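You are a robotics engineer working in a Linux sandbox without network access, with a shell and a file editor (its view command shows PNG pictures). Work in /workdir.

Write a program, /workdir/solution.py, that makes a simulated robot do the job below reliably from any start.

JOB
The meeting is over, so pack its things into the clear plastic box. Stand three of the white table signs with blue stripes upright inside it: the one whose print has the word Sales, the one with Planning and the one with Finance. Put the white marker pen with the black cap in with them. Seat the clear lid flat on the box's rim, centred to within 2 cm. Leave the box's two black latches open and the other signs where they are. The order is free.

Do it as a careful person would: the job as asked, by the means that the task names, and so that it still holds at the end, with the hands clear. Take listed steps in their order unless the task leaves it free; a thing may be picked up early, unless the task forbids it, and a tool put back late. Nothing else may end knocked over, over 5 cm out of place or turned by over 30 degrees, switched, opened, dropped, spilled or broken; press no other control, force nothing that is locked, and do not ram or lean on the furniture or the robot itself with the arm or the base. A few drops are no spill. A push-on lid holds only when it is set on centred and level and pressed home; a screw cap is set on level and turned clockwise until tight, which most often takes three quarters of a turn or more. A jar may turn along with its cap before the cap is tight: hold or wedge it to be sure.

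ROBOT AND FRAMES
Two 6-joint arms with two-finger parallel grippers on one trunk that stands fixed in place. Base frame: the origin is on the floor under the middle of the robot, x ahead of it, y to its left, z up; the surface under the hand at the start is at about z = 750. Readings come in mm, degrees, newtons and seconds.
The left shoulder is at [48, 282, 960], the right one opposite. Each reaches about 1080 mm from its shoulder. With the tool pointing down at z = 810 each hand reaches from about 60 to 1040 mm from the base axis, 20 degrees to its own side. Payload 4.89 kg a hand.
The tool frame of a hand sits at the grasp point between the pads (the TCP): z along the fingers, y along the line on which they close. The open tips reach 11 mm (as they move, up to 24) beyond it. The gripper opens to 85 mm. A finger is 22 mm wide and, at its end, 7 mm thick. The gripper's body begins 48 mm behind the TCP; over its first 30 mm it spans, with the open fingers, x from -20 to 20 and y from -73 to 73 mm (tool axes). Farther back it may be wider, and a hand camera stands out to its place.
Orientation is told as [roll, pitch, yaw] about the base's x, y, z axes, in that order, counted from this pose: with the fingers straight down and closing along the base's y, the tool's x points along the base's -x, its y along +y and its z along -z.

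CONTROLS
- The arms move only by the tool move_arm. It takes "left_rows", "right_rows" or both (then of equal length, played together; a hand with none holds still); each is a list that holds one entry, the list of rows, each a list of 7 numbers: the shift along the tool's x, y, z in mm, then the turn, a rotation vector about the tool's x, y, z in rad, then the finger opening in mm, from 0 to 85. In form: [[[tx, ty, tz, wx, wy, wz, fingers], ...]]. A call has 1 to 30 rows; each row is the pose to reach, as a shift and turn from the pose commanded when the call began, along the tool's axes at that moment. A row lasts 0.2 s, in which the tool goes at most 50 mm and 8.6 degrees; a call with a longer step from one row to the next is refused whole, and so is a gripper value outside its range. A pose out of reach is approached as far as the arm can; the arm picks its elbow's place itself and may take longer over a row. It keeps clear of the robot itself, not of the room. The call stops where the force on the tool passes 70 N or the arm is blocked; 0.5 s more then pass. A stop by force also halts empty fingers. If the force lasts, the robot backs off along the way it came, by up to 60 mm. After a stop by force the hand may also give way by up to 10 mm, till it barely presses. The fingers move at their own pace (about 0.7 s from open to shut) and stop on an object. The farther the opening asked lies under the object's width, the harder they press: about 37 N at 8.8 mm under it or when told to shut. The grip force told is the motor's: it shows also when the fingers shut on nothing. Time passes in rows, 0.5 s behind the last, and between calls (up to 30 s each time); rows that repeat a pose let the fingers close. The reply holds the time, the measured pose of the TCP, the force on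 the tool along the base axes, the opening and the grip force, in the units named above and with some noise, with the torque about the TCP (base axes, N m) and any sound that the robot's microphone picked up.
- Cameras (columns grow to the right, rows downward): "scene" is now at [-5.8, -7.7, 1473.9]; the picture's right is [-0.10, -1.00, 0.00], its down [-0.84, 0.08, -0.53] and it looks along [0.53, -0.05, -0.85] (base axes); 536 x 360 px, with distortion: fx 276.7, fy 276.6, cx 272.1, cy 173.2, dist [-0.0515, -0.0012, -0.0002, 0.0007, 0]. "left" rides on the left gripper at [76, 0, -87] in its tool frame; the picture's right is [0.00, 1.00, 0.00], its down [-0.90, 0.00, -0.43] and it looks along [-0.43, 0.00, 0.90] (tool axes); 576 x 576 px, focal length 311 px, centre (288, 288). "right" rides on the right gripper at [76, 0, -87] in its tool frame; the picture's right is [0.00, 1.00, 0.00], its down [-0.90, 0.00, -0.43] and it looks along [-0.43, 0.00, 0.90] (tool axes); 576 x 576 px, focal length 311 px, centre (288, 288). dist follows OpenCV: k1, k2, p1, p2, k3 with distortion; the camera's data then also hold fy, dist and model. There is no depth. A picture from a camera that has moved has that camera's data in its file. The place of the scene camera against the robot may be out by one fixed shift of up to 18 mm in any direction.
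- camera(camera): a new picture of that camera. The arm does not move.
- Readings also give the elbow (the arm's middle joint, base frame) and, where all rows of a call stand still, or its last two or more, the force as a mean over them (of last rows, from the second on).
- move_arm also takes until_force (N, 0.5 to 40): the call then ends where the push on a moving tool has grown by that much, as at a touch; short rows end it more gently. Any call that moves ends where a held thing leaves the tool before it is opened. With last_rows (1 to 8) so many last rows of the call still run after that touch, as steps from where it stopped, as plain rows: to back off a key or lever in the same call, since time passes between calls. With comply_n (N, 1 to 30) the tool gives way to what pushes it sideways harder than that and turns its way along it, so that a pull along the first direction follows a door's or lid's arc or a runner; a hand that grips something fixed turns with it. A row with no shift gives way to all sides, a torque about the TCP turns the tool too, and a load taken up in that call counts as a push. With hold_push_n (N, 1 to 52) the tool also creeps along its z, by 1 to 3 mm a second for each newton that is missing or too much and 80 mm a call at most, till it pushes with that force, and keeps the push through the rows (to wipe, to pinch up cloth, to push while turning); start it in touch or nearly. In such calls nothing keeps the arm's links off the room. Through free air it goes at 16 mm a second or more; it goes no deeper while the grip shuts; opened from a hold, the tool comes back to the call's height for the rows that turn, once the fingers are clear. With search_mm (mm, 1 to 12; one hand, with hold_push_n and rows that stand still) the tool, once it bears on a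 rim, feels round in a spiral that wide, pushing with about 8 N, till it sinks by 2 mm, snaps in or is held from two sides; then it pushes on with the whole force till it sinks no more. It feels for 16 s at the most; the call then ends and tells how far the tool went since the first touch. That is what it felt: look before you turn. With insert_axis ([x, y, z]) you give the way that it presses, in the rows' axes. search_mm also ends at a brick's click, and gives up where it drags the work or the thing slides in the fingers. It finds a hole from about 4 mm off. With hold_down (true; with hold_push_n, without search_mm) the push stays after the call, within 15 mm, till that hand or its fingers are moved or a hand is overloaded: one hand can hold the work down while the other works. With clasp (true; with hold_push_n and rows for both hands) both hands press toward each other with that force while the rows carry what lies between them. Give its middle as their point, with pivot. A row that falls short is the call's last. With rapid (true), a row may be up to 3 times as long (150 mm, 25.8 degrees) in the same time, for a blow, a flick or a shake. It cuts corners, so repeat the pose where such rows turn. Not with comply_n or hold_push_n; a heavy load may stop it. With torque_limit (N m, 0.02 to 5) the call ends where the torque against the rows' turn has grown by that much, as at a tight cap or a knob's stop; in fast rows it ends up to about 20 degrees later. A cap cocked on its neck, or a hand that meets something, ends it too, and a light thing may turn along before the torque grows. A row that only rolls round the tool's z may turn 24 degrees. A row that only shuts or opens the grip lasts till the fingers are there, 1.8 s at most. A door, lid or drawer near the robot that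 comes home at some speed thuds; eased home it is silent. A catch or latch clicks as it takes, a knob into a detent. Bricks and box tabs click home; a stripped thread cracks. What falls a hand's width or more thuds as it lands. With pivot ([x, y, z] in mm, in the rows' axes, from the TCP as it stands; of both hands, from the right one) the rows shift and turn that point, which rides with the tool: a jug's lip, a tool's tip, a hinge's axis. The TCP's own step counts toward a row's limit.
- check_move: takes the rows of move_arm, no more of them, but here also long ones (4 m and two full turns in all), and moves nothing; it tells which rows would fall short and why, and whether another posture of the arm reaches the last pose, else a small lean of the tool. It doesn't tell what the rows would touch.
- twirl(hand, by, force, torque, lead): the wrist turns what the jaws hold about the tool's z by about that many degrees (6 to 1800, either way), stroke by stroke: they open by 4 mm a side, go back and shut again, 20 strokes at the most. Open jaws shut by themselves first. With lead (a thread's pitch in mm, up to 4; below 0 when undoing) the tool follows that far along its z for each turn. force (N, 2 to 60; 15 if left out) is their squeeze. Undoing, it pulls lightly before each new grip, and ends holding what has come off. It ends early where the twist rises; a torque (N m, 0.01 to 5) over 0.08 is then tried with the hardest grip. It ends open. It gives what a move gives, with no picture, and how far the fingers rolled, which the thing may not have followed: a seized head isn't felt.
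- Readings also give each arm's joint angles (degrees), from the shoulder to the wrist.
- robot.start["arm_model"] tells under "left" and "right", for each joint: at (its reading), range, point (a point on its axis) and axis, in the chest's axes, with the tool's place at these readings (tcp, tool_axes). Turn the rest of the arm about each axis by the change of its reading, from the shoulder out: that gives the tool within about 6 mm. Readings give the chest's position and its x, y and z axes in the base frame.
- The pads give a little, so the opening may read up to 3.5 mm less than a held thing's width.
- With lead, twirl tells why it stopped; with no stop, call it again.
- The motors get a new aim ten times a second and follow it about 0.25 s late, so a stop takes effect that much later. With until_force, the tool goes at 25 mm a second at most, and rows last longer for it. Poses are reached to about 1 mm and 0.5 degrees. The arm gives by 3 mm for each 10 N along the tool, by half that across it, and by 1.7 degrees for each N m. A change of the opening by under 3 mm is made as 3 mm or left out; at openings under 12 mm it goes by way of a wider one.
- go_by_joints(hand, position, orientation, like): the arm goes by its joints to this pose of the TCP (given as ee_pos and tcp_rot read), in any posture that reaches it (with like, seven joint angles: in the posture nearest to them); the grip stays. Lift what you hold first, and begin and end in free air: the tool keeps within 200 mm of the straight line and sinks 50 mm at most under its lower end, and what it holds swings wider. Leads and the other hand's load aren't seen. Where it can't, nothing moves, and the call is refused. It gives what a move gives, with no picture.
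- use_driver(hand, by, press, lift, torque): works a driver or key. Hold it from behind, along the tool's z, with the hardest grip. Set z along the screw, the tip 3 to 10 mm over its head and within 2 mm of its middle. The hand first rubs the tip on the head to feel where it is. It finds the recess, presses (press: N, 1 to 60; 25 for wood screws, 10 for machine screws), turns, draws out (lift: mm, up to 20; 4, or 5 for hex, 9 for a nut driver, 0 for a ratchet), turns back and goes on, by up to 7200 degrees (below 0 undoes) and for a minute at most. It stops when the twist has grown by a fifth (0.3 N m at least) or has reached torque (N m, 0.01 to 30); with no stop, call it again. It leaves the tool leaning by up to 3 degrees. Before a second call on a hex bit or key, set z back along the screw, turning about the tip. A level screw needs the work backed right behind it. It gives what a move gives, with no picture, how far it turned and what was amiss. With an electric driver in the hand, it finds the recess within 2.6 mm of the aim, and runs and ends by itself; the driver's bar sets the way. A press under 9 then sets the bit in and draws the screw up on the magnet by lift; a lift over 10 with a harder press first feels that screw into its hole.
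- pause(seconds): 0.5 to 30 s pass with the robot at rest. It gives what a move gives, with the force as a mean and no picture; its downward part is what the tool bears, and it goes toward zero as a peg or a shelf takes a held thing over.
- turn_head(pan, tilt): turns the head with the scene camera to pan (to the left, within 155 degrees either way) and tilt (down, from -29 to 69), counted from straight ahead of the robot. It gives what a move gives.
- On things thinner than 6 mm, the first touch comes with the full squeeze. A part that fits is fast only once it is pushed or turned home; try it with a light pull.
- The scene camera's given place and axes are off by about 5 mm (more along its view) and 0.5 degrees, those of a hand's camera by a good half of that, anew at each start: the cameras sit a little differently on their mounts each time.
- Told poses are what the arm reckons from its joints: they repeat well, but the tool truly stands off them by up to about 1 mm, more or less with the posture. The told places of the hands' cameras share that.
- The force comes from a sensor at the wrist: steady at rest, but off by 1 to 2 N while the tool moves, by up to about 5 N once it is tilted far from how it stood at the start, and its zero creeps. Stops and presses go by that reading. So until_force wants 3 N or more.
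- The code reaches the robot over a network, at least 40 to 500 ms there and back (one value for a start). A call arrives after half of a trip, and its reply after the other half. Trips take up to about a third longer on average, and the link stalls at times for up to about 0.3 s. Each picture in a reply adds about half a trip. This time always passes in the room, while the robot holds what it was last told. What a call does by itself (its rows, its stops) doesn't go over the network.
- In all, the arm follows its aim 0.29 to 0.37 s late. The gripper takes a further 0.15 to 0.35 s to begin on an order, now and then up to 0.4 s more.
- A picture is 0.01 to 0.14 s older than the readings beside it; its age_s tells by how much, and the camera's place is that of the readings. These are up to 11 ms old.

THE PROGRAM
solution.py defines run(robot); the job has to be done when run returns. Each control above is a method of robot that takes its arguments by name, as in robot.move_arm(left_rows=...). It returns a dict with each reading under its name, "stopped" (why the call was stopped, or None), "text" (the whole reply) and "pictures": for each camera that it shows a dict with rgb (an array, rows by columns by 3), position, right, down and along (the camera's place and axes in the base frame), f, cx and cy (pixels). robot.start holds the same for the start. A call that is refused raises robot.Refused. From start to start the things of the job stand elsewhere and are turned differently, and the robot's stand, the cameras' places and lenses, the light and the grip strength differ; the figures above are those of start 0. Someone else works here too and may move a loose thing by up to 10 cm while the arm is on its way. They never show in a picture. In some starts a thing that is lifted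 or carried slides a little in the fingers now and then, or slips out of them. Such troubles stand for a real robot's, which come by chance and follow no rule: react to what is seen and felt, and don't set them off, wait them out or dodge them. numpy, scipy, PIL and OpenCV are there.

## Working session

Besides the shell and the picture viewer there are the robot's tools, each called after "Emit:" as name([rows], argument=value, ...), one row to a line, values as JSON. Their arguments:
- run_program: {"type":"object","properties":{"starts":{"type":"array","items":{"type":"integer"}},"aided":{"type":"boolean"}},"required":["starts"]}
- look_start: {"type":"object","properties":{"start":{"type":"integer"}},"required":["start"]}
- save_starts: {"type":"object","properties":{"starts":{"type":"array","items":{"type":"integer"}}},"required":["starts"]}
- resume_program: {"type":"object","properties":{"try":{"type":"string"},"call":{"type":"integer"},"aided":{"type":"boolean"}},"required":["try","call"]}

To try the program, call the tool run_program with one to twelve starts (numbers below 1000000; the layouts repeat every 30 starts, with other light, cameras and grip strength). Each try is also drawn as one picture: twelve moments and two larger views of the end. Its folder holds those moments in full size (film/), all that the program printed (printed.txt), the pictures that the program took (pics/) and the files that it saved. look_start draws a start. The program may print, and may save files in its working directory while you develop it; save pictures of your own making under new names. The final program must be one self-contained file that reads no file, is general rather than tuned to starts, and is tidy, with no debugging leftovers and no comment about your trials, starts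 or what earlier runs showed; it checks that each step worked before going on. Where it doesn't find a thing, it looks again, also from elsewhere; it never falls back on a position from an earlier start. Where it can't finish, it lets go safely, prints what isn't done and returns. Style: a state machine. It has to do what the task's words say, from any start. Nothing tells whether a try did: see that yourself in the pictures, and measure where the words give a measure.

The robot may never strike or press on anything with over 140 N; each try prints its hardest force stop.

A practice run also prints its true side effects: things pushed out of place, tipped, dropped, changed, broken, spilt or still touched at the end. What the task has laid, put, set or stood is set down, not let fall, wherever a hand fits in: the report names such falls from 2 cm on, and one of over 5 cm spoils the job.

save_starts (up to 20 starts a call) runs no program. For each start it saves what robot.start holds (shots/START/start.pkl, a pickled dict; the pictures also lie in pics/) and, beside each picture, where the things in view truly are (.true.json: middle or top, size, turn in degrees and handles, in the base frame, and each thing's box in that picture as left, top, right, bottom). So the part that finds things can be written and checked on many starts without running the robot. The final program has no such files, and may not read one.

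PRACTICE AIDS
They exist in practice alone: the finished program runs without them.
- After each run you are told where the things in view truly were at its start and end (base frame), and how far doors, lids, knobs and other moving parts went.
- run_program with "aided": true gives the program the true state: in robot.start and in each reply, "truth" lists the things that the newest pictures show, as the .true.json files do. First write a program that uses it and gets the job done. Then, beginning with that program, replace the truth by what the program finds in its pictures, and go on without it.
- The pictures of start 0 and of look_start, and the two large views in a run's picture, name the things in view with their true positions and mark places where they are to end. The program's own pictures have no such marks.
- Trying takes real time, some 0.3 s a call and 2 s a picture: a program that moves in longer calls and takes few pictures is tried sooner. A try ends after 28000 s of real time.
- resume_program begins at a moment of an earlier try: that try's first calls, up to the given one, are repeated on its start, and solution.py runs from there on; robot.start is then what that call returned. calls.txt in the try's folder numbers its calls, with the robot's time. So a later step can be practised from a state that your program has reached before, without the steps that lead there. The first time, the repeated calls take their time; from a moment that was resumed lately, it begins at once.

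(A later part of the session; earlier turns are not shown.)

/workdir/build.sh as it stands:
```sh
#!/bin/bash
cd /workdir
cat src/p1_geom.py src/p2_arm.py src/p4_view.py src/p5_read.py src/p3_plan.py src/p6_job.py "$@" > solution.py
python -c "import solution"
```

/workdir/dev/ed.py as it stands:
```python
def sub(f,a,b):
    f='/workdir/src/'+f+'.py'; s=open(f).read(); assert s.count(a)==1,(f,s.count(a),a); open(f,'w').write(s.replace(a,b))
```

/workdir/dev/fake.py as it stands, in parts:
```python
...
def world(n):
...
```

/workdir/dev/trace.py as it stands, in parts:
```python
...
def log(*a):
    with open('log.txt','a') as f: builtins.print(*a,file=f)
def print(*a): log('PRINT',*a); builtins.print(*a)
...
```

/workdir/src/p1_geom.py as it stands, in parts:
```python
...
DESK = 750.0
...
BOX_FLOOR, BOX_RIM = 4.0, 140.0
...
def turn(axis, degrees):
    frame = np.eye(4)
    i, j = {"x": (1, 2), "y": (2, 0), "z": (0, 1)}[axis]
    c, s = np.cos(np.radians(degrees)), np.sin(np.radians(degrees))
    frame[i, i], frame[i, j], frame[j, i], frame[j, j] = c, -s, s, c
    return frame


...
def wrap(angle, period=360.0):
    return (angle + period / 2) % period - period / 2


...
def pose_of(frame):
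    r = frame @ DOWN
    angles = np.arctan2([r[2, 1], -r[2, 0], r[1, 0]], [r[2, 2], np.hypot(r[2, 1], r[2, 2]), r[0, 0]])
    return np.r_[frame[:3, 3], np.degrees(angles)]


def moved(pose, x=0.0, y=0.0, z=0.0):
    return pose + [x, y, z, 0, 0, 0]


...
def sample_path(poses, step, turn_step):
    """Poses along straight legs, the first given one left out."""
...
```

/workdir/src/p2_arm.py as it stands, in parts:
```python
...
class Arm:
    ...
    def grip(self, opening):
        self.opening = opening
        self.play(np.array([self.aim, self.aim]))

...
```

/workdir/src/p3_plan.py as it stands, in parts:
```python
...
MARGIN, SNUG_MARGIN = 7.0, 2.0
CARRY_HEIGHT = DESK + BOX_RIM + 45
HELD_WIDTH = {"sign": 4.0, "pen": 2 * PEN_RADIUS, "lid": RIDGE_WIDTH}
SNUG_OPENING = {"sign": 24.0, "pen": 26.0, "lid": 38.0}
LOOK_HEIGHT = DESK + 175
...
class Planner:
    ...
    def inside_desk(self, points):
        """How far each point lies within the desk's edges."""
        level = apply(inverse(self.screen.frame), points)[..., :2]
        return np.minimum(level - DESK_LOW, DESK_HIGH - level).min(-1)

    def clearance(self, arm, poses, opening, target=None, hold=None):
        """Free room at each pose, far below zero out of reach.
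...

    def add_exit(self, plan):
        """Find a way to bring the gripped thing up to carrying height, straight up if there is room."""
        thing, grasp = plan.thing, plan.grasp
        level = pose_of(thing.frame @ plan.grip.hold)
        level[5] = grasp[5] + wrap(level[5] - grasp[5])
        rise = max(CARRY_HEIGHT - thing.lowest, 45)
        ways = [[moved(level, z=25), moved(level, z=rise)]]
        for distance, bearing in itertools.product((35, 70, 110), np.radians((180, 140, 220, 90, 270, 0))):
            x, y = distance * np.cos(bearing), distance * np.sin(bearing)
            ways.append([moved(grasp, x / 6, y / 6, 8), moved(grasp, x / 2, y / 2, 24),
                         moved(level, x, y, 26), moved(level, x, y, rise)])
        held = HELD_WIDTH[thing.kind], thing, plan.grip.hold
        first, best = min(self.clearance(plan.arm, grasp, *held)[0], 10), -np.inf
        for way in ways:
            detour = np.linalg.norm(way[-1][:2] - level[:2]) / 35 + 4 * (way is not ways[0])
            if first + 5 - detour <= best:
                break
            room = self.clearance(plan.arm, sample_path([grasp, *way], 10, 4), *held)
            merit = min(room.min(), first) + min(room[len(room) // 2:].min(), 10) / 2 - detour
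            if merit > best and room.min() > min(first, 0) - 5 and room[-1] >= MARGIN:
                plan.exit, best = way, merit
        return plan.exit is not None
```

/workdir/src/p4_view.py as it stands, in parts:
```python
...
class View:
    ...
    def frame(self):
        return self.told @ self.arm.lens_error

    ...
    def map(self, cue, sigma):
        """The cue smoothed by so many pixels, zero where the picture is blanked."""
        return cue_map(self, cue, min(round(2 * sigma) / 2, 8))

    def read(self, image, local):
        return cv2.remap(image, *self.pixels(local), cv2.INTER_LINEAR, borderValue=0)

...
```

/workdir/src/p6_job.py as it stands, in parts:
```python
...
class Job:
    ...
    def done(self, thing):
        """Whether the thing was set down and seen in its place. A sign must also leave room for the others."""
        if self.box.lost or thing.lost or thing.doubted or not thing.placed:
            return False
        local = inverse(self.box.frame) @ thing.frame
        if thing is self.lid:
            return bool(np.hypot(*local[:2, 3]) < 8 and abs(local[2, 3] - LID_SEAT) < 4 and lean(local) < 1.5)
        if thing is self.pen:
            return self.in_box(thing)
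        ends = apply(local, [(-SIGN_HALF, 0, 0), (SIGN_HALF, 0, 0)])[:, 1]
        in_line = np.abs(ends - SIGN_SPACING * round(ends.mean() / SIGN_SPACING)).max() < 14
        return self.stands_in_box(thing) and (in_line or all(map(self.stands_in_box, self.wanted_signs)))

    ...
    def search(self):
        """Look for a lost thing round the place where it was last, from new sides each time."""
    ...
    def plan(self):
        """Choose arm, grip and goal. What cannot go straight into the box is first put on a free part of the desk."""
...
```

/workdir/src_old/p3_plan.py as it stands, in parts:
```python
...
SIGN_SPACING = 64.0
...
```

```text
Setback in PLAN: can't multiply sequence by non-int of type 'numpy.bool'
Setback in PLAN: can't multiply sequence by non-int of type 'numpy.bool'
Setback in PLAN: can't multiply sequence by non-int of type 'numpy.bool'
Setback in PLAN: can't multiply sequence by non-int of type 'numpy.bool'
Setback in PLAN: can't multiply sequence by non-int of type 'numpy.bool'
Setback in PLAN: can't multiply sequence by non-int of type 'numpy.bool'
Setback in PLAN: can't multiply sequence by non-int of type 'numpy.bool'
Setback in PLAN: can't multiply sequence by non-int of type 'numpy.bool'
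Setback in PLAN: can't multiply sequence by non-int of type 'numpy.bool'
Setback in PLAN: can't multiply sequence by non-int of type 'numpy.bool'
Not done: the lid is not seated on the box.

start 48: the program ran to its end; ended at 809 s after 367 calls; force stops 0; side effects: none; picture: runs/037_start48/film.png
truly, at the start (base frame, mm): table sign middle [833.0, -122.0, 804.0], turned 104.0 degrees; storage box top [619.0, 122.0, 754.0], turned -89.0 degrees; table sign middle [355.0, -654.0, 804.0], turned 88.0 degrees; table sign middle [364.0, 234.0, 804.0], turned 95.0 degrees; marker pen middle [558.0, 430.0, 759.0], turned -90.0 degrees; clear box lid middle [508.0, -287.0, 758.0], turned 8.0 degrees; rim of the clear storage box top [619.0, 122.0, 881.0], turned -89.0 degrees; left latch of the clear box middle [617.0, 330.0, 860.0], turned to 158.0 degrees (shut 0.0, open 158.0); clear storage box middle [619.0, 122.0, 822.0], turned -89.0 degrees; right latch of the clear box middle [621.0, -87.0, 860.0], turned to 158.0 degrees (shut 0.0, open 158.0); black marker pen cap middle [611.0, 430.0, 760.0], turned -90.0 degrees
truly, at the end (base frame, mm): table sign middle [623.0, 159.0, 808.0], turned 90.0 degrees; storage box top [619.0, 122.0, 754.0], turned -89.0 degrees; table sign middle [683.0, 155.0, 808.0], turned -89.0 degrees; table sign middle [556.0, 157.0, 808.0], turned 91.0 degrees; marker pen middle [610.0, 10.0, 764.0], turned -89.0 degrees; clear box lid middle [508.0, -287.0, 758.0], turned 8.0 degrees; rim of the clear storage box top [619.0, 122.0, 881.0], turned -89.0 degrees; left latch of the clear box middle [617.0, 330.0, 860.0], turned to 158.0 degrees (shut 0.0, open 158.0)
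truly, parts that move: left latch of the clear box turns from 0 (shut) to 158 (open) degrees: 158 at the start, 158 to 158 on the way, 158 at the end; right latch of the clear box turns from 0 (shut) to 158 (open) degrees: 158 at the start, 158 to 158 on the way, 158 at the end; earbud case lid turns from 0 (shut) to 100 (open) degrees: -0 at the start, -0 to -0 on the way, -0 at the end; canister flap turns from 0 (shut) to 130 (open) degrees: -0 at the start, -0 to -0 on the way, -0 at the end; right cable flap turns from 0 (shut) to 100 (open) degrees: -0 at the start, -0 to -0 on the way, -0 at the end; drawer key turns from 0 (shut) to 90 (open) degrees: 90 at the start, 90 to 90 on the way, 90 at the end; right pedestal top drawer slides from 0 (shut) to 360 (open) mm: 0 at the start, 0 to 0 on the way, 0 at the end; right pedestal middle drawer slides from 0 (shut) to 360 (open) mm: 0 at the start, 0 to 0 on the way, 0 at the end
Setback in TAKE: the Planning slipped out of the fingers
Setback in PLAN: can't multiply sequence by non-int of type 'numpy.bool'
Setback in PLAN: can't multiply sequence by non-int of type 'numpy.bool'
Setback in PLAN: can't multiply sequence by non-int of type 'numpy.bool'
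Setback in PLAN: can't multiply sequence by non-int of type 'numpy.bool'
Setback in PLAN: can't multiply sequence by non-int of type 'numpy.bool'
Setback in PLAN: can't multiply sequence by non-int of type 'numpy.bool'
Setback in PLAN: can't multiply sequence by non-int of type 'numpy.bool'
Setback in PLAN: can't multiply sequence by non-int of type 'numpy.bool'
Setback in PLAN: can't multiply sequence by non-int of type 'numpy.bool'
Setback in PLAN: can't multiply sequence by non-int of type 'numpy.bool'
Setback in PLAN: can't multiply sequence by non-int of type 'numpy.bool'
Setback in PLAN: can't multiply sequence by non-int of type 'numpy.bool'
Not done: the lid is not seated on the box.

start 49: the program ran to its end; ended at 477 s after 274 calls; force stops 0; side effects: none; picture: runs/037_start49/film.png
truly, at the start (base frame, mm): table sign middle [711.0, -330.0, 804.0], turned -67.0 degrees; storage box top [477.0, 105.0, 754.0], turned 87.0 degrees; table sign middle [568.0, -666.0, 804.0], turned -91.0 degrees; table sign middle [250.0, 33.0, 804.0], turned -101.0 degrees; marker pen middle [458.0, 430.0, 759.0], turned -90.0 degrees; clear box lid middle [430.0, -310.0, 758.0], turned 8.0 degrees; rim of the clear storage box top [477.0, 105.0, 881.0], turned 87.0 degrees; right latch of the clear box middle [486.0, 313.0, 860.0], turned to 158.0 degrees (shut 0.0, open 158.0); left latch of the clear box middle [468.0, -103.0, 860.0], turned to 158.0 degrees (shut 0.0, open 158.0); clear storage box middle [477.0, 105.0, 822.0], turned 87.0 degrees; power bank middle [796.0, -491.0, 917.0], turned -133.0 degrees; earbud case lid middle [745.0, -562.0, 937.0], turned to -0.0 degrees (shut 0.0, open 100.0); canister flap middle [856.0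, -541.0, 1032.0], turned to -0.0 degrees (shut 0.0, open 130.0); yellow canister lid middle [855.0, -542.0, 1020.0], turned -123.0 degrees; earbud case middle [745.0, -562.0, 916.0], turned -70.0 degrees; bead charm middle [793.0, -559.0, 913.0], turned -98.0 degrees
truly, at the end (base frame, mm): table sign middle [481.0, 140.0, 808.0], turned -93.0 degrees; storage box top [477.0, 105.0, 754.0], turned 87.0 degrees; table sign middle [542.0, 136.0, 808.0], turned -93.0 degrees; table sign middle [413.0, 144.0, 808.0], turned -93.0 degrees; marker pen middle [463.0, -7.0, 764.0], turned -92.0 degrees; clear box lid middle [430.0, -310.0, 758.0], turned 8.0 degrees; rim of the clear storage box top [477.0, 105.0, 881.0], turned 87.0 degrees; right latch of the clear box middle [486.0, 313.0, 860.0], turned to 158.0 degrees (shut 0.0, open 158.0); earbud case lid middle [745.0, -562.0, 937.0], turned to -0.0 degrees (shut 0.0, open 100.0); table sign middle [600.0, 600.0, 804.0], turned -76.0 degrees; earbud case middle [745.0, -562.0, 916.0], turned -70.0 degrees
truly, parts that move: right latch of the clear box turns from 0 (shut) to 158 (open) degrees: 158 at the start, 158 to 158 on the way, 158 at the end; left latch of the clear box turns from 0 (shut) to 158 (open) degrees: 158 at the start, 158 to 158 on the way, 158 at the end; earbud case lid turns from 0 (shut) to 100 (open) degrees: -0 at the start, -0 to -0 on the way, -0 at the end; canister flap turns from 0 (shut) to 130 (open) degrees: -0 at the start, -0 to -0 on the way, -0 at the end; right cable flap turns from 0 (shut) to 100 (open) degrees: -0 at the start, -0 to -0 on the way, -0 at the end
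Setback in PLAN: can't multiply sequence by non-int of type 'numpy.bool'
Setback in PLAN: can't multiply sequence by non-int of type 'numpy.bool'
Setback in PLAN: can't multiply sequence by non-int of type 'numpy.bool'
Setback in PLAN: can't multiply sequence by non-int of type 'numpy.bool'
Setback in PLAN: can't multiply sequence by non-int of type 'numpy.bool'
Setback in PLAN: can't multiply sequence by non-int of type 'numpy.bool'
Setback in PLAN: can't multiply sequence by non-int of type 'numpy.bool'
Setback in PLAN: can't multiply sequence by non-int of type 'numpy.bool'
Setback in PLAN: can't multiply sequence by non-int of type 'numpy.bool'
Setback in PLAN: can't multiply sequence by non-int of type 'numpy.bool'
Setback in PLAN: can't multiply sequence by non-int of type 'numpy.bool'
Setback in PLAN: can't multiply sequence by non-int of type 'numpy.bool'
Not done: the lid is not seated on the box.

start 50: the program ran to its end; ended at 553 s after 284 calls; force stops 0; side effects: none; picture: runs/037_start50/film.png
truly, at the start (base frame, mm): table sign middle [759.0, -375.0, 804.0], turned 91.0 degrees; storage box top [553.0, 90.0, 754.0], turned 2.0 degrees; table sign middle [461.0, -598.0, 804.0], turned -150.0 degrees; table sign middle [300.0, 130.0, 804.0], turned 92.0 degrees; marker pen middle [508.0, 430.0, 759.0], turned -90.0 degrees; clear box lid middle [468.0, -295.0, 758.0], turned 8.0 degrees; rim of the clear storage box top [553.0, 90.0, 881.0], turned 2.0 degrees; left latch of the clear box middle [345.0, 81.0, 860.0], turned to 158.0 degrees (shut 0.0, open 158.0); clear storage box middle [553.0, 90.0, 822.0], turned 2.0 degrees; power bank middle [846.0, -491.0, 917.0], turned -133.0 degrees; right latch of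 the clear box middle [761.0, 99.0, 860.0], turned to 158.0 degrees (shut 0.0, open 158.0); earbud case lid middle [795.0, -562.0, 937.0], turned to -0.0 degrees (shut 0.0, open 100.0); earbud case middle [795.0, -562.0, 916.0], turned -70.0 degrees; canister flap middle [906.0, -541.0, 1032.0], turned to -0.0 degrees (shut 0.0, open 130.0); yellow canister lid middle [905.0, -542.0, 1020.0], turned -123.0 degrees
truly, at the end (base frame, mm): table sign middle [588.0, 91.0, 808.0], turned -177.0 degrees; storage box top [553.0, 90.0, 754.0], turned 2.0 degrees; table sign middle [591.0, 28.0, 808.0], turned -178.0 degrees; table sign middle [588.0, 154.0, 808.0], turned 2.0 degrees; marker pen middle [438.0, 95.0, 764.0], turned 3.0 degrees; clear box lid middle [468.0, -295.0, 758.0], turned 8.0 degrees; rim of the clear storage box top [553.0, 90.0, 881.0], turned 2.0 degrees; table sign middle [650.0, 600.0, 804.0], turned -76.0 degrees
truly, parts that move: left latch of the clear box turns from 0 (shut) to 158 (open) degrees: 158 at the start, 158 to 158 on the way, 158 at the end; right latch of the clear box turns from 0 (shut) to 158 (open) degrees: 158 at the start, 158 to 158 on the way, 158 at the end; earbud case lid turns from 0 (shut) to 100 (open) degrees: -0 at the start, -0 to -0 on the way, -0 at the end; canister flap turns from 0 (shut) to 130 (open) degrees: -0 at the start, -0 to -0 on the way, -0 at the end; right cable flap turns from 0 (shut) to 100 (open) degrees: -0 at the start, -0 to -0 on the way, -0 at the end; right pedestal top drawer slides from 0 (shut) to 360 (open) mm: 0 at the start, 0 to 0 on the way, 0 at the end
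Setback in PLAN: can't multiply sequence by non-int of type 'numpy.bool'
Setback in PLAN: can't multiply sequence by non-int of type 'numpy.bool'
Setback in PLAN: can't multiply sequence by non-int of type 'numpy.bool'
Setback in PLAN: can't multiply sequence by non-int of type 'numpy.bool'
Setback in PLAN: can't multiply sequence by non-int of type 'numpy.bool'
Setback in PLAN: can't multiply sequence by non-int of type 'numpy.bool'
Setback in PLAN: can't multiply sequence by non-int of type 'numpy.bool'
Setback in PLAN: can't multiply sequence by non-int of type 'numpy.bool'
Setback in PLAN: can't multiply sequence by non-int of type 'numpy.bool'
Setback in PLAN: can't multiply sequence by non-int of type 'numpy.bool'
Setback in PLAN: can't multiply sequence by non-int of type 'numpy.bool'
Setback in PLAN: can't multiply sequence by non-int of type 'numpy.bool'
Not done: the lid is not seated on the box.

start 51: the program ran to its end; ended at 424 s after 240 calls; force stops 0; side effects: none; picture: runs/037_start51/film.png
truly, at the start (base frame, mm): table sign middle [806.0, -266.0, 804.0], turned 89.0 degrees; storage box top [549.0, 214.0, 754.0], turned -91.0 degrees; table sign middle [581.0, -584.0, 804.0], turned -124.0 degrees; table sign middle [334.0, 64.0, 804.0], turned 77.0 degrees; marker pen middle [508.0, 480.0, 759.0], turned -90.0 degrees; clear box lid middle [453.0, -279.0, 758.0], turned 8.0 degrees; rim of the clear storage box top [549.0, 214.0, 881.0], turned -91.0 degrees; clear storage box middle [549.0, 214.0, 822.0], turned -91.0 degrees; left latch of the clear box middle [553.0, 422.0, 860.0], turned to 158.0 degrees (shut 0.0, open 158.0); right latch of the clear box middle [545.0, 6.0, 860.0], turned to 158.0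 degrees (shut 0.0, open 158.0); earbud case lid middle [795.0, -512.0, 937.0], turned to -0.0 degrees (shut 0.0, open 100.0); power bank middle [846.0, -441.0, 917.0], turned -133.0 degrees; earbud case middle [795.0, -512.0, 916.0], turned -70.0 degrees; yellow canister lid middle [905.0, -492.0, 1020.0], turned -123.0 degrees; wipes canister middle [905.0, -492.0, 963.0], turned -123.0 degrees
truly, at the end (base frame, mm): table sign middle [550.0, 249.0, 808.0], turned 89.0 degrees; storage box top [549.0, 214.0, 754.0], turned -91.0 degrees; table sign middle [487.0, 250.0, 808.0], turned -91.0 degrees; table sign middle [613.0, 246.0, 808.0], turned 89.0 degrees; marker pen middle [537.0, 104.0, 763.0], turned -91.0 degrees; clear box lid middle [453.0, -279.0, 758.0], turned 8.0 degrees; rim of the clear storage box top [549.0, 214.0, 881.0], turned -91.0 degrees; left latch of the clear box middle [553.0, 422.0, 860.0], turned to 158.0 degrees (shut 0.0, open 158.0); table sign middle [650.0, 650.0, 804.0], turned -76.0 degrees
truly, parts that move: left latch of the clear box turns from 0 (shut) to 158 (open) degrees: 158 at the start, 158 to 158 on the way, 158 at the end; right latch of the clear box turns from 0 (shut) to 158 (open) degrees: 158 at the start, 158 to 158 on the way, 158 at the end; earbud case lid turns from 0 (shut) to 100 (open) degrees: -0 at the start, -0 to -0 on the way, -0 at the end; canister flap turns from 0 (shut) to 130 (open) degrees: -0 at the start, -0 to -0 on the way, -0 at the end; right cable flap turns from 0 (shut) to 100 (open) degrees: -0 at the start, -0 to -0 on the way, -0 at the end; right pedestal top drawer slides from 0 (shut) to 360 (open) mm: 0 at the start, 0 to 0 on the way, 0 at the end
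Setback in PLAN: can't multiply sequence by non-int of type 'numpy.bool'
Setback in PLAN: can't multiply sequence by non-int of type 'numpy.bool'
Setback in PLAN: can't multiply sequence by non-int of type 'numpy.bool'
Setback in PLAN: can't multiply sequence by non-int of type 'numpy.bool'
Setback in PLAN: can't multiply sequence by non-int of type 'numpy.bool'
Setback in PLAN: can't multiply sequence by non-int of type 'numpy.bool'
Setback in PLAN: can't multiply sequence by non-int of type 'numpy.bool'
Setback in PLAN: can't multiply sequence by non-int of type 'numpy.bool'
Setback in PLAN: can't multiply sequence by non-int of type 'numpy.bool'
Setback in PLAN: can't multiply sequence by non-int of type 'numpy.bool'
Setback in PLAN: can't multiply sequence by non-int of type 'numpy.bool'
Setback in PLAN: can't multiply sequence by non-int of type 'numpy.bool'
Not done: the lid is not seated on the box.

start 52: the program ran to its end; ended at 479 s after 235 calls; force stops 0; side effects: none; picture: runs/037_start52/film.png
truly, at the start (base frame, mm): table sign middle [741.0, -247.0, 804.0], turned -101.0 degrees; storage box top [652.0, 120.0, 754.0], turned -99.0 degrees; table sign middle [474.0, -672.0, 804.0], turned -1.0 degrees; table sign middle [429.0, 181.0, 804.0], turned 91.0 degrees; marker pen middle [508.0, 480.0, 759.0], turned -90.0 degrees; clear box lid middle [461.0, -405.0, 758.0], turned 8.0 degrees; rim of the clear storage box top [652.0, 120.0, 881.0], turned -99.0 degrees; right latch of the clear box middle [620.0, -86.0, 860.0], turned to 158.0 degrees (shut 0.0, open 158.0); left latch of the clear box middle [684.0, 325.0, 860.0], turned to 158.0 degrees (shut 0.0, open 158.0); clear storage box middle [652.0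, 120.0, 822.0], turned -99.0 degrees; earbud case lid middle [795.0, -512.0, 937.0], turned to -0.0 degrees (shut 0.0, open 100.0); power bank middle [846.0, -441.0, 917.0], turned -133.0 degrees
truly, at the end (base frame, mm): table sign middle [659.0, 153.0, 808.0], turned -99.0 degrees; storage box top [652.0, 120.0, 754.0], turned -99.0 degrees; table sign middle [595.0, 168.0, 808.0], turned 81.0 degrees; table sign middle [721.0, 145.0, 808.0], turned 81.0 degrees; marker pen middle [625.0, 10.0, 764.0], turned -99.0 degrees; clear box lid middle [461.0, -405.0, 758.0], turned 8.0 degrees; rim of the clear storage box top [652.0, 120.0, 881.0], turned -99.0 degrees; table sign middle [650.0, 650.0, 804.0], turned -76.0 degrees
truly, parts that move: right latch of the clear box turns from 0 (shut) to 158 (open) degrees: 158 at the start, 158 to 158 on the way, 158 at the end; left latch of the clear box turns from 0 (shut) to 158 (open) degrees: 158 at the start, 158 to 158 on the way, 158 at the end; earbud case lid turns from 0 (shut) to 100 (open) degrees: -0 at the start, -0 to -0 on the way, -0 at the end; canister flap turns from 0 (shut) to 130 (open) degrees: -0 at the start, -0 to -0 on the way, -0 at the end; right cable flap turns from 0 (shut) to 100 (open) degrees: -0 at the start, -0 to -0 on the way, -0 at the end; right pedestal top drawer slides from 0 (shut) to 360 (open) mm: 0 at the start, 0 to 0 on the way, 0 at the end; drawer key turns from 0 (shut) to 90 (open) degrees: 90 at the start, 90 to 90 on the way, 90 at the end
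Setback in PLAN: can't multiply sequence by non-int of type 'numpy.bool'
Setback in PLAN: can't multiply sequence by non-int of type 'numpy.bool'
Setback in PLAN: can't multiply sequence by non-int of type 'numpy.bool'
Setback in PLAN: can't multiply sequence by non-int of type 'numpy.bool'
Setback in PLAN: can't multiply sequence by non-int of type 'numpy.bool'
Setback in PLAN: can't multiply sequence by non-int of type 'numpy.bool'
Setback in PLAN: can't multiply sequence by non-int of type 'numpy.bool'
Setback in PLAN: can't multiply sequence by non-int of type 'numpy.bool'
Setback in PLAN: can't multiply sequence by non-int of type 'numpy.bool'
Setback in PLAN: can't multiply sequence by non-int of type 'numpy.bool'
Setback in PLAN: can't multiply sequence by non-int of type 'numpy.bool'
Setback in PLAN: can't multiply sequence by non-int of type 'numpy.bool'
Not done: the lid is not seated on the box.
```

View /workdir/runs/037_start43/film.png

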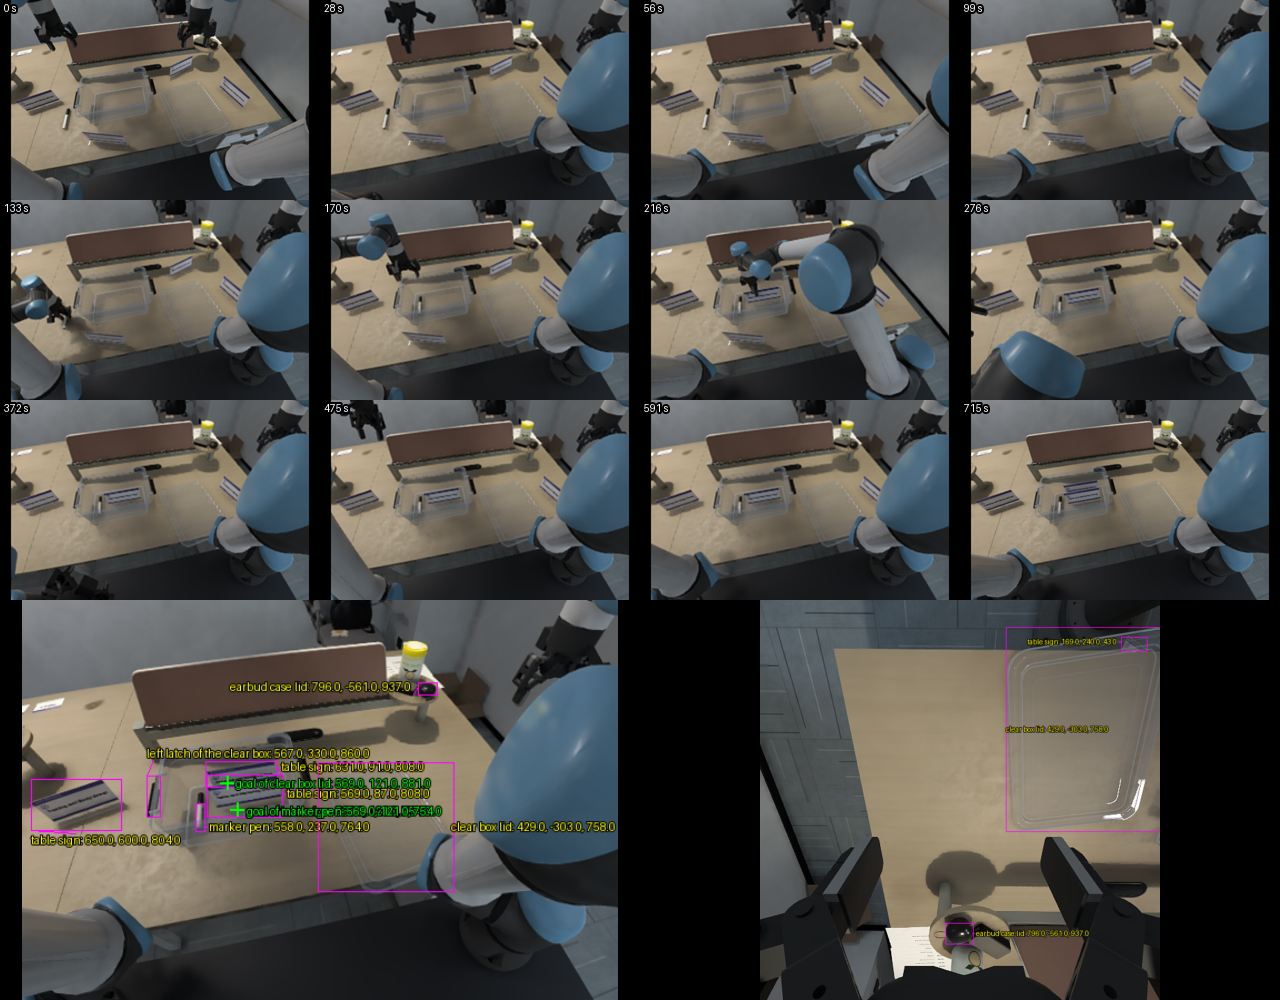

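```bash
cd /workdir; cat > /tmp/slips.py <<'E'
import re,glob,numpy as np,os
for f in sorted(glob.glob('runs/0*_start*/log.txt')):
    L=open(f).read().split('\n')
    if any('DEV' in l or 'DROP' in l or 'release' in l for l in L): tag='dev'
    else: tag=''
    scr=None
    for i,l in enumerate(L):
        m=re.search(r'screen\((-?\d+) (-?\d+)',l)
        if m: scr=tuple(map(int,m.groups()))
        if 'held thing left' in l:
            p=re.search(r'\[(.*?)\]',l).group(1)
            st=next((x for x in L[i+1:i+4] if 'setback' in x),'')
            nx=next((x for x in L[i+1:i+12] if 'SEARCH' in x),'')
            m=re.search(r'SEARCH (\S+) (\(.*?\)).*lost=(\d)',nx)
            print(f.split('/')[1],tag,scr,p,st.split()[2:4],m and m.groups()[1:])
E
./py /tmp/slips.py | cut -c1-170
```

```text
010_start1  None 659, 163, 947 [] NoneTraceback (most recent call last):
  File "/tmp/slips.py", line 11, in <module>
    p=re.search(r'\[(.*?)\]',l).group(1)
      ^^^^^^^^^^^^^^^^^^^^^^^^^^^^^^^
AttributeError: 'NoneType' object has no attribute 'group'
```

```bash
cd /workdir; sed -i "s/p=re.search(r'\\\\\[(.\*?)\\\\\]',l).group(1)/p=(re.findall(r'\\\\[(.*?)\\\\]',l) or [''])[0]/" /tmp/slips.py; ./py /tmp/slips.py | cut -c1-170 | grep -v "^01[0-9]" ; cat dev/drop.py
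```

```text
020_start10  (839, 71) 380.4, -62.4, 889.7 ['TAKE', 'lid'] ('(402 -227 750 h8 l0.0)', '0')
020_start10  (839, 71) 425.6, 219.1, 996.8 ['CARRY', 'lid'] ('(594 208 895 h89 l1.1)', '0')
020_start3 dev (791, 71) 441.5, -569.9, 1022.8 ['TAKE', 'Planning'] ('(441 -566 750 h155 l0.0)', '0')
020_start9 dev (841, -29) 503.1, -555.5, 1024.5 ['CARRY', 'Planning'] ('(494 -631 750 h131 l0.0)', '0')
020_start9 dev (841, -29) 397.4, -175.5, 860.2 ['TAKE', 'lid'] ('(417 -319 750 h8 l0.0)', '0')
021_start16  (840, 22) 714.0, -365.4, 938.2 ['TAKE', 'Sales'] ('(719 -365 750 h85 l0.0)', '0')
021_start16  (840, 22) 430.7, -608.4, 1026.9 ['TAKE', 'Planning'] ('(427 -606 750 h134 l0.0)', '0')
021_start16  (840, 22) 419.3, -10.6, 990.2 ['CARRY', 'lid'] ('(543 -222 750 h13 l0.0)', '0')
021_start16  (840, 22) 478.0, -16.1, 995.7 ['CARRY', 'lid'] ('(516 -223 750 h10 l0.0)', '0')
021_start18  (888, -29) 566.6, 429.2, 946.6 ['TAKE', 'pen'] ('(554 429 750 h-0 l0.0)', '0')
021_start18  (888, -29) 510.4, -237.6, 990.6 ['CARRY', 'lid'] ('(371 -260 965 h99 l0.1)', '1')
021_start21  (839, 22) 476.7, 485.5, 846.9 ['TAKE', 'pen'] ('(515 471 750 h-3 l0.0)', '0')
021_start21  (839, 22) 473.6, 476.3, 949.0 ['TAKE', 'pen'] ('(422 462 750 h-9 l0.0)', '0')
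021_start22  (838, 21) 517.8, 481.2, 947.6 ['TAKE', 'pen'] ('(513 474 750 h0 l0.0)', '0')
021_start22  (838, 21) 740.3, -243.7, 1015.7 ['TAKE', 'Sales'] ('(696 -237 777 h-101 l94.0)', '0')
021_start22  (838, 21) 640.0, -638.6, 956.4 ['TAKE', 'Sales'] ('(640 -638 750 h1 l0.0)', '0')
027_start16  (840, 22) 427.2, -606.7, 945.7 ['TAKE', 'Planning'] ('(429 -610 750 h134 l0.0)', '0')
027_start18  (888, -29) 362.6, 233.0, 977.1 ['TAKE', 'Finance'] ('(383 238 750 h97 l0.0)', '0')
027_start24  (889, 70) 794.3, -165.6, 1035.7 ['TAKE', 'Sales'] ('(792 -166 750 h91 l0.0)', '0')
027_start25  (839, -26) 433.7, -698.1, 946.2 ['TAKE', 'Planning'] ('(433 -699 750 h38 l0.0)', '0')
027_start25  (839, -26) 432.9, 119.3, 935.7 ['SET_DOWN', 'lid'] ('(586 122 889 h91 l2.9)', '0')
027_start25  (839, -26) 445.1, 119.5, 977.4 ['TAKE', 'lid'] ('(546 110 750 h91 l0.0)', '0')
027_start26  (789, 70) 429.8, -573.2, 958.2 ['TAKE', 'Planning'] ('(440 -542 770 h156 l90.6)', '0')
027_start28  (839, -28) 440.0, -180.5, 853.8 ['TAKE', 'lid'] ('(461 -325 750 h8 l0.0)', '0')
027_start28  (839, -28) 440.7, -182.9, 908.7 ['TAKE', 'lid'] ('(461 -321 750 h8 l0.0)', '0')
032_start8 dev (889, 23) 510.1, -120.0, 888.1 ['TAKE', 'lid'] ('(530 -261 750 h8 l0.0)', '0')
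033_start10 dev (840, 69) 495.4, 22.4, 980.7 ['TAKE', 'lid'] ('(478 -87 888 h-9 l28.9)', '1')
034_start1 dev (839, 22) 509.8, -253.4, 952.5 ['TAKE', 'lid'] ('(523 -393 750 h6 l0.0)', '0')
034_start1 dev (839, 22) 440.9, 51.6, 961.2 ['CARRY', 'lid'] ('(603 75 894 h111 l1.4)', '0')
034_start1 dev (839, 22) 537.9, -135.7, 961.7 ['CARRY', 'lid'] ('(544 -233 750 h176 l0.0)', '0')
034_start7 dev (889, -26) 603.5, -709.6, 931.5 ['TAKE', 'Planning'] ('(601 -709 750 h67 l0.0)', '0')
035_start29  (890, 21) 798.0, -253.0, 1016.3 ['TAKE', 'Sales'] ('(801 -237 750 h116 l0.0)', '0')
035_start34  (789, -27) 467.6, 438.2, 912.2 ['TAKE', 'pen'] ('(462 412 750 h3 l0.0)', '0')
035_start34  (789, -27) 257.5, 203.4, 1026.4 ['TAKE', 'Finance'] ('(275 191 774 h98 l103.0)', '0')
035_start35  (787, 20) 506.3, -402.5, 1026.4 ['CARRY', 'Planning'] ('(509 -495 774 h-4 l103.0)', '0')
035_start35  (787, 20) 260.5, 168.5, 948.7 ['TAKE', 'Finance'] ('(261 169 750 h109 l0.0)', '0')
035_start36  (837, -29) 732.9, -367.1, 999.0 ['TAKE', 'Sales'] ('(751 -340 750 h73 l0.0)', '0')
035_start37  (885, -29) 764.8, -183.8, 945.4 ['TAKE', 'Sales'] ('(770 -181 750 h95 l0.0)', '0')
035_start37  (885, -29) 447.7, 58.3, 961.5 ['CARRY', 'lid'] ('(566 -228 834 h63 l21.8)', '0')
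036_start1 dev (839, 23) 616.6, -243.1, 908.0 ['TAKE', 'Planning'] ('(628 -236 788 h120 l102.0)', '0')
036_start1 dev (839, 23) 589.8, -100.3, 992.0 ['TAKE', 'Planning'] ('(605 -126 771 h27 l90.5)', '0')
036_start12 dev (886, -29) 374.0, 52.4, 995.1 ['TAKE', 'Finance'] ('(374 52 903 h67 l0.2)', '1')
036_start9 dev (841, -28) 517.7, 434.7, 952.5 ['TAKE', 'pen'] ('(508 417 750 h3 l0.0)', '0')
037_start43  (840, -26) 324.4, 186.3, 963.8 ['TAKE', 'Finance'] ('(324 187 872 h73 l0.2)', '1')
037_start46  (842, 22) 713.7, -363.9, 1011.3 ['TAKE', 'Sales'] ('(713 -364 750 h85 l0.0)', '0')
037_start48  (892, -28) 358.2, -655.8, 1030.7 ['TAKE', 'Planning'] ('(417 -650 774 h91 l103.0)', '0')


# ======== practice only: let go of the load on purpose, to exercise the recovery
DROP_P={'sign':0.4,'pen':0.25,'lid':0.3}; DROP_MAX=2
def install(job):
    sp=job.link.robot; rng=np.random.default_rng(int(abs(sum(sp.start['left_ee_pos'])*10+sp.start['pictures']['left']['rgb'].sum()))%2**31)
    st=dict(load=None,left=None,n=0); inner=sp.__getattr__('move_arm')
    def move_arm(**kw):
        arm=job.arm
        if arm.load is not st['load']:
            st['load']=arm.load; st['left']=None
            if arm.load is not None and st['n']<DROP_MAX and not job.transfer.grip.by_foot and rng.random()<DROP_P[arm.load.kind]: st['left']=int(rng.uniform(6,60))
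        key=arm.name+'_rows'
        if st['left'] is None: return inner(**kw)
        rows=[list(r) for r in kw[key][0]]; per=3 if 'until_force' in kw else 1
        if st['left']>=len(rows)/per or rows[0][6]>0: st['left']-=len(rows)//per; return inner(**kw)
        k=st['left']*per; st['left']=None; st['n']+=1; rows=rows[:k+4]
        for r in rows[k:]: r[6]=arm.load_width+12
        r=inner(**{key:[rows]}); log('   DROP',arm.load.name,np.round(r[arm.name+'_ee_pos']).tolist())
        r=dict(inner(**{key:[[[0,0,0,0,0,0,0]]*2]})); r['stopped']='the held thing left the tool'
        return r
    sp.move_arm=move_arm
HOOK.append(install)
```

```bash
cd /workdir; cat > /tmp/e1.py <<'E'
from ed import sub
sub('p6_job','''        in_line = np.abs(ends - SIGN_SPACING * round(ends.mean() / SIGN_SPACING)).max() < 14
''','''        in_line = bool(np.abs(ends - SIGN_SPACING * round(ends.mean() / SIGN_SPACING)).max() < 14)
''')
s=open('src/p3_plan.py').read()
i=s.index('    def add_exit(self, plan):')
s=s[:i]+'''    def add_exit(self, plan):
        """Find a way to bring the gripped thing up to carrying height. Near the desk's edge it is kept low."""
        thing, grasp = plan.thing, plan.grasp
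        level = pose_of(thing.frame @ plan.grip.hold)
        level[5] = grasp[5] + wrap(level[5] - grasp[5])
        rise = max(CARRY_HEIGHT - thing.lowest, 45)
        ways, costs = [[moved(level, z=25), moved(level, z=rise)]], [0.0]
        for distance, bearing in itertools.product((35, 70, 110, 160, 220, 290, 360), range(0, 360, 15)):
            aside = distance * turn("z", bearing)[:2, 0]
            near = aside * min(1, 110 / distance)
            ways.append([moved(grasp, *near / 6, 8), moved(grasp, *near / 2, 24),
                         moved(level, *aside, 30), moved(level, *aside, rise)])
            costs.append(4 + distance / 35)
        ends = np.array([way[-2:] for way in ways])
        costs += 0.3 * np.maximum(0, EDGE_ROOM - self.inside_desk(thing.middle + ends[:, 1, :3] - level[:3]))
        held = HELD_WIDTH[thing.kind], thing, plan.grip.hold
        first, best = min(self.clearance(plan.arm, grasp, *held)[0], 10), -np.inf
        for k in np.argsort(costs):
            if 3 * first + 5 - costs[k] <= best:
                break
            low, high = self.clearance(plan.arm, ends[k], *held)
            if high < MARGIN or 3 * min(low, first) + 5 - costs[k] <= best:
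                continue
            room = self.clearance(plan.arm, sample_path([grasp, *ways[k]], 10, 4), *held)
            merit = 3 * min(room.min(), first) + min(room[len(room) // 2:].min(), 10) / 2 - costs[k]
            if merit > best and room.min() > min(first, 0) - 5:
                plan.exit, best = ways[k], merit
        return plan.exit is not None
'''
s=s.replace('''CARRY_HEIGHT = DESK + BOX_RIM + 45
''','''CARRY_HEIGHT = DESK + BOX_RIM + 45
EDGE_ROOM = 160.0
''')
open('src/p3_plan.py','w').write(s)
E
cat dev/ed.py; ./py /tmp/e1.py; ./build.sh dev/trace.py
cat > /tmp/t7b.py <<'E'
from fake import *
import sys
for n in (map(int,sys.argv[1:]) if sys.argv[1:] else range(30)):
    j=world(n); out=[]
    for name in ['pen','Sales','Planning','Finance','lid']:
        th=j.by[name]; t0=time.time(); j.subject=th
        if name=='lid': j.packed=lambda:True
        st=j.plan(); p=j.transfer
        if p is None: out.append('%s NONE'%name); continue
        lv=pose_of(th.frame@p.grip.hold); d=p.exit[-1][:3]-lv[:3]
        held=HELD_WIDTH[th.kind],th,p.grip.hold
        room=j.planner.clearance(p.arm,sample_path([p.grasp,*p.exit],10,4),*held)
        out.append('%s%s%s r%.0f e%.0f>%.0f (%.0f,%.0f) m%.0f/%.0f %.1fs'%(name[:3],'' if j.into_box else ' DESK',' SNUG'*(p.opening<p.grip.opening),p.grasp[3],j.planner.inside_desk(th.middle),j.planner.inside_desk(th.middle+d),*d[:2],room[0],room.min(),time.time()-t0))
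        th.frame=p.goal; th.placed=True
    print(n,' | '.join(out))
E
timeout 560 ./py /tmp/t7b.py
```

```text
def sub(f,a,b):
    f='/workdir/src/'+f+'.py'; s=open(f).read(); assert s.count(a)==1,(f,s.count(a),a); open(f,'w').write(s.replace(a,b))
0 pen r-8 e242>242 (0,0) m22/13 0.6s | Sal r-18 e66>205 (-139,80) m31/7 0.9s | Pla r0 e171>171 (0,0) m47/45 1.6s | Fin r0 e82>192 (110,0) m48/11 1.2s | lid r-16 e226>226 (0,0) m28/28 0.1s
1 pen r0 e242>217 (25,25) m21/11 0.5s | Sal r18 e40>153 (-113,113) m13/10 0.6s | Pla r0 e66>176 (191,110) m34/10 2.1s | Fin r0 e49>159 (110,-191) m59/31 1.1s | lid r-16 e268>268 (0,0) m28/22 0.1s
2 pen r14 e242>207 (0,35) m11/11 0.8s | Sal r0 e96>164 (-68,-18) m22/22 0.2s | Pla r0 e145>145 (0,0) m87/44 0.4s | Fin r0 e52>145 (93,-348) m43/10 1.4s | lid r-16 e210>210 (0,0) m28/28 0.1s
3 pen r0 e242>242 (0,0) m29/28 0.3s | Sal r18 e55>161 (-106,28) m27/12 0.5s | Pla r0 e117>187 (0,70) m45/44 0.6s | Fin r0 e103>164 (61,35) m64/39 0.6s | lid r-16 e209>209 (0,0) m28/28 0.1s
4 pen r-19 e242>242 (0,0) m19/19 0.4s | Sal r0 e100>161 (-61,-35) m34/11 0.3s | Pla r0 e176>176 (0,0) m59/45 0.8s | Fin r0 e57>150 (93,-348) m41/12 1.2s | lid r-16 e198>198 (0,0) m28/28 0.1s
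5 pen r0 e242>242 (0,0) m23/23 0.2s | Sal r0 e100>161 (-61,-35) m16/10 0.4s | Pla r0 e178>178 (0,0) m59/44 0.8s | Fin r0 e56>149 (93,-348) m47/11 1.3s | lid r16 e211>211 (0,0) m28/21 0.1s
6 pen r0 e242>242 (0,0) m29/29 0.3s | Sal r10 e63>176 (-113,-113) m26/9 0.5s | Pla r0 e76>146 (70,0) m68/44 0.8s | Fin r0 e81>156 (75,280) m53/30 1.3s | lid r-16 e226>226 (0,0) m28/28 0.1s
7 pen r0 e242>242 (0,0) m23/23 0.3s | Sal r-10 e71>184 (-113,-113) m25/15 0.3s | Pla r0 e77>172 (-55,95) m53/44 0.7s | Fin r10 e97>97 (0,0) m31/17 2.1s | lid r-16 e176>176 (0,0) m23/20 0.1s
8 pen r-8 e242>242 (0,0) m17/17 0.4s | Sal r-18 e55>165 (-110,0) m27/10 0.3s | Pla r0 e181>181 (0,0) m46/44 0.3s | Fin r0 e57>163 (106,-28) m55/11 1.2s | lid r-16 e226>226 (0,0) m28/28 0.1s
9 pen r-14 e242>242 (0,0) m18/18 0.3s | Sal r0 e78>173 (-95,55) m25/15 0.3s | Pla r0 e161>161 (0,0) m62/44 0.6s | Fin r0 e25>164 (139,-80) m40/11 1.7s | lid r-16 e164>164 (0,0) m28/28 0.1s
10 pen r0 e242>242 (0,0) m23/23 0.3s | Sal r-26 e55>135 (-80,-139) m25/12 1.0s | Pla r0 e206>206 (0,0) m63/45 0.9s | Fin r0 e35>180 (145,-251) m48/9 1.6s | lid r16 e175>209 (34,-9) m27/14 0.4s
11 pen r0 e242>242 (0,0) m23/23 0.3s | Sal r10 e43>182 (-139,-80) m8/8 0.3s | Pla r0 e104>169 (18,68) m68/44 0.7s | Fin r0 e89>164 (75,280) m14/9 1.2s | lid r-16 e226>226 (0,0) m17/12 0.1s
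12 pen r0 e242>242 (0,0) m23/23 0.3s | Sal r-18 e52>191 (-139,-80) m23/15 0.4s | Pla r0 e152>152 (0,0) m55/44 1.1s | Fin r0 e71>164 (93,-348) m35/7 2.0s | lid r-16 e163>163 (0,0) m28/28 0.1s
13 pen r0 e242>242 (0,0) m23/23 0.3s | Sal r0 e78>173 (-95,55) m25/13 0.3s | Pla r0 e210>210 (0,0) m49/44 0.9s | Fin r0 e72>147 (75,280) m30/22 1.4s | lid r-16 e175>175 (0,0) m28/26 0.1s
14 pen r0 e242>242 (0,0) m23/23 0.3s | Sal r0 e87>157 (-70,0) m22/22 0.3s | Pla r0 e77>172 (55,95) m62/35 0.8s | Fin r0 e55>148 (93,348) m50/26 1.9s | lid r-16 e156>156 (0,0) m28/28 0.1s
15 pen r-8 e242>242 (0,0) m17/17 0.8s | Sal r0 e78>158 (-80,139) m23/11 0.7s | Pla r0 e104>172 (18,68) m49/21 1.3s | Fin r0 e60>153 (93,-348) m26/9 2.6s | lid r16 e212>212 (0,0) m28/14 0.2s
16 pen r0 e242>242 (0,0) m29/18 0.3s | Sal r0 e126>161 (-35,0) m35/35 0.3s | Pla r0 e130>164 (9,34) m51/44 0.4s | Fin r0 e97>158 (61,35) m37/13 0.9s | lid r-16 e156>156 (0,0) m28/28 0.1s
17 pen r0 e242>242 (0,0) m23/23 0.2s | Sal r0 e78>173 (-95,55) m25/15 0.3s | Pla r0 e102>163 (35,61) m57/31 0.6s | Fin r-10 e108>108 (0,0) m21/19 1.1s | lid r-16 e172>172 (0,0) m28/28 0.1s
18 pen r0 e242>242 (0,0) m23/23 0.2s | Sal r-18 e56>166 (-110,-191) m24/12 0.3s | Pla r0 e51>157 (106,28) m67/45 0.6s | Fin r0 e60>121 (61,-35) m38/11 1.2s | lid r16 e204>204 (0,0) m28/13 0.1s
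19 pen r0 e242>242 (0,0) m29/29 0.3s | Sal r0 e78>133 (-55,95) m23/10 0.7s | Pla r0 e122>157 (0,35) m59/45 0.6s | Fin r10 e46>71 (25,25) m34/12 3.8s | lid r-16 e226>226 (0,0) m28/19 0.1s
20 pen r0 e242>242 (0,0) m29/29 0.6s | Sal r-10 e80>158 (-78,78) m23/11 0.3s | Pla r0 e190>190 (0,0) m63/45 0.8s | Fin r-10 e46>37 (-9,34) m25/12 2.4s | lid r-16 e214>214 (0,0) m19/9 0.2s
21 pen r-19 e242>242 (0,0) m8/8 1.7s | Sal SNUG r-38 e33>172 (-139,-80) m17/12 1.1s | Pla r0 e154>154 (0,0) m74/45 1.2s | Fin r-10 e80>121 (41,-155) m24/11 3.2s | lid r-16 e199>199 (0,0) m28/28 0.1s
22 pen r0 e242>242 (0,0) m29/29 0.4s | Sal r0 e98>166 (-68,-18) m32/11 0.4s | Pla r0 e66>161 (-55,95) m66/11 1.2s | Fin r0 e175>175 (0,0) m23/23 1.3s | lid r-16 e207>207 (0,0) m28/28 0.1s
23 pen r0 e242>242 (0,0) m27/11 1.4s | Sal r0 e114>163 (-49,-49) m21/10 1.0s | Pla r0 e184>184 (0,0) m52/44 2.9s | Fin r0 e67>162 (95,55) m69/31 1.4s | lid r-16 e204>204 (0,0) m28/28 0.2s
24 pen r0 e242>242 (0,0) m23/23 0.3s | Sal r-18 e58>153 (-95,55) m24/10 0.5s | Pla r0 e82>177 (95,55) m60/18 0.7s | Fin r0 e62>155 (93,-348) m47/9 2.6s | lid r16 e231>231 (0,0) m28/19 0.3s
25 pen r0 e242>242 (0,0) m23/23 0.3s | Sal r0 e56>166 (-110,0) m9/9 0.3s | Pla r0 e91>161 (0,70) m54/13 1.3s | Fin r0 e62>172 (110,191) m45/27 1.7s | lid r-16 e176>176 (0,0) m28/28 0.1s
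26 pen r0 e242>242 (0,0) m29/26 0.4s | Sal r-10 e72>182 (-110,0) m27/11 0.5s | Pla r0 e115>176 (-35,61) m45/12 1.3s | Fin r0 e58>168 (110,191) m51/26 1.2s | lid r-16 e232>232 (0,0) m28/28 0.1s
27 pen r0 e242>242 (0,0) m29/18 0.4s | Sal r0 e115>164 (-49,-49) m33/11 0.6s | Pla r0 e34>164 (160,0) m27/23 1.3s | Fin r0 e70>165 (95,55) m64/46 1.2s | lid r-16 e203>203 (0,0) m28/28 0.2s
28 pen r8 e242>242 (0,0) m17/15 1.5s | Sal r0 e78>156 (-78,78) m24/11 0.5s | Pla r0 e108>169 (-35,61) m48/44 1.5s | Fin r0 e52>113 (61,-35) m41/13 2.2s | lid r-16 e208>208 (0,0) m28/28 0.1s
29 pen r0 e242>242 (0,0) m23/23 0.3s | Sal r0 e78>173 (-95,55) m25/12 0.3s | Pla r0 e130>164 (9,34) m34/16 0.8s | Fin r0 e55>148 (93,348) m51/24 1.7s | lid r-16 e194>194 (0,0) m28/28 0.1s
```

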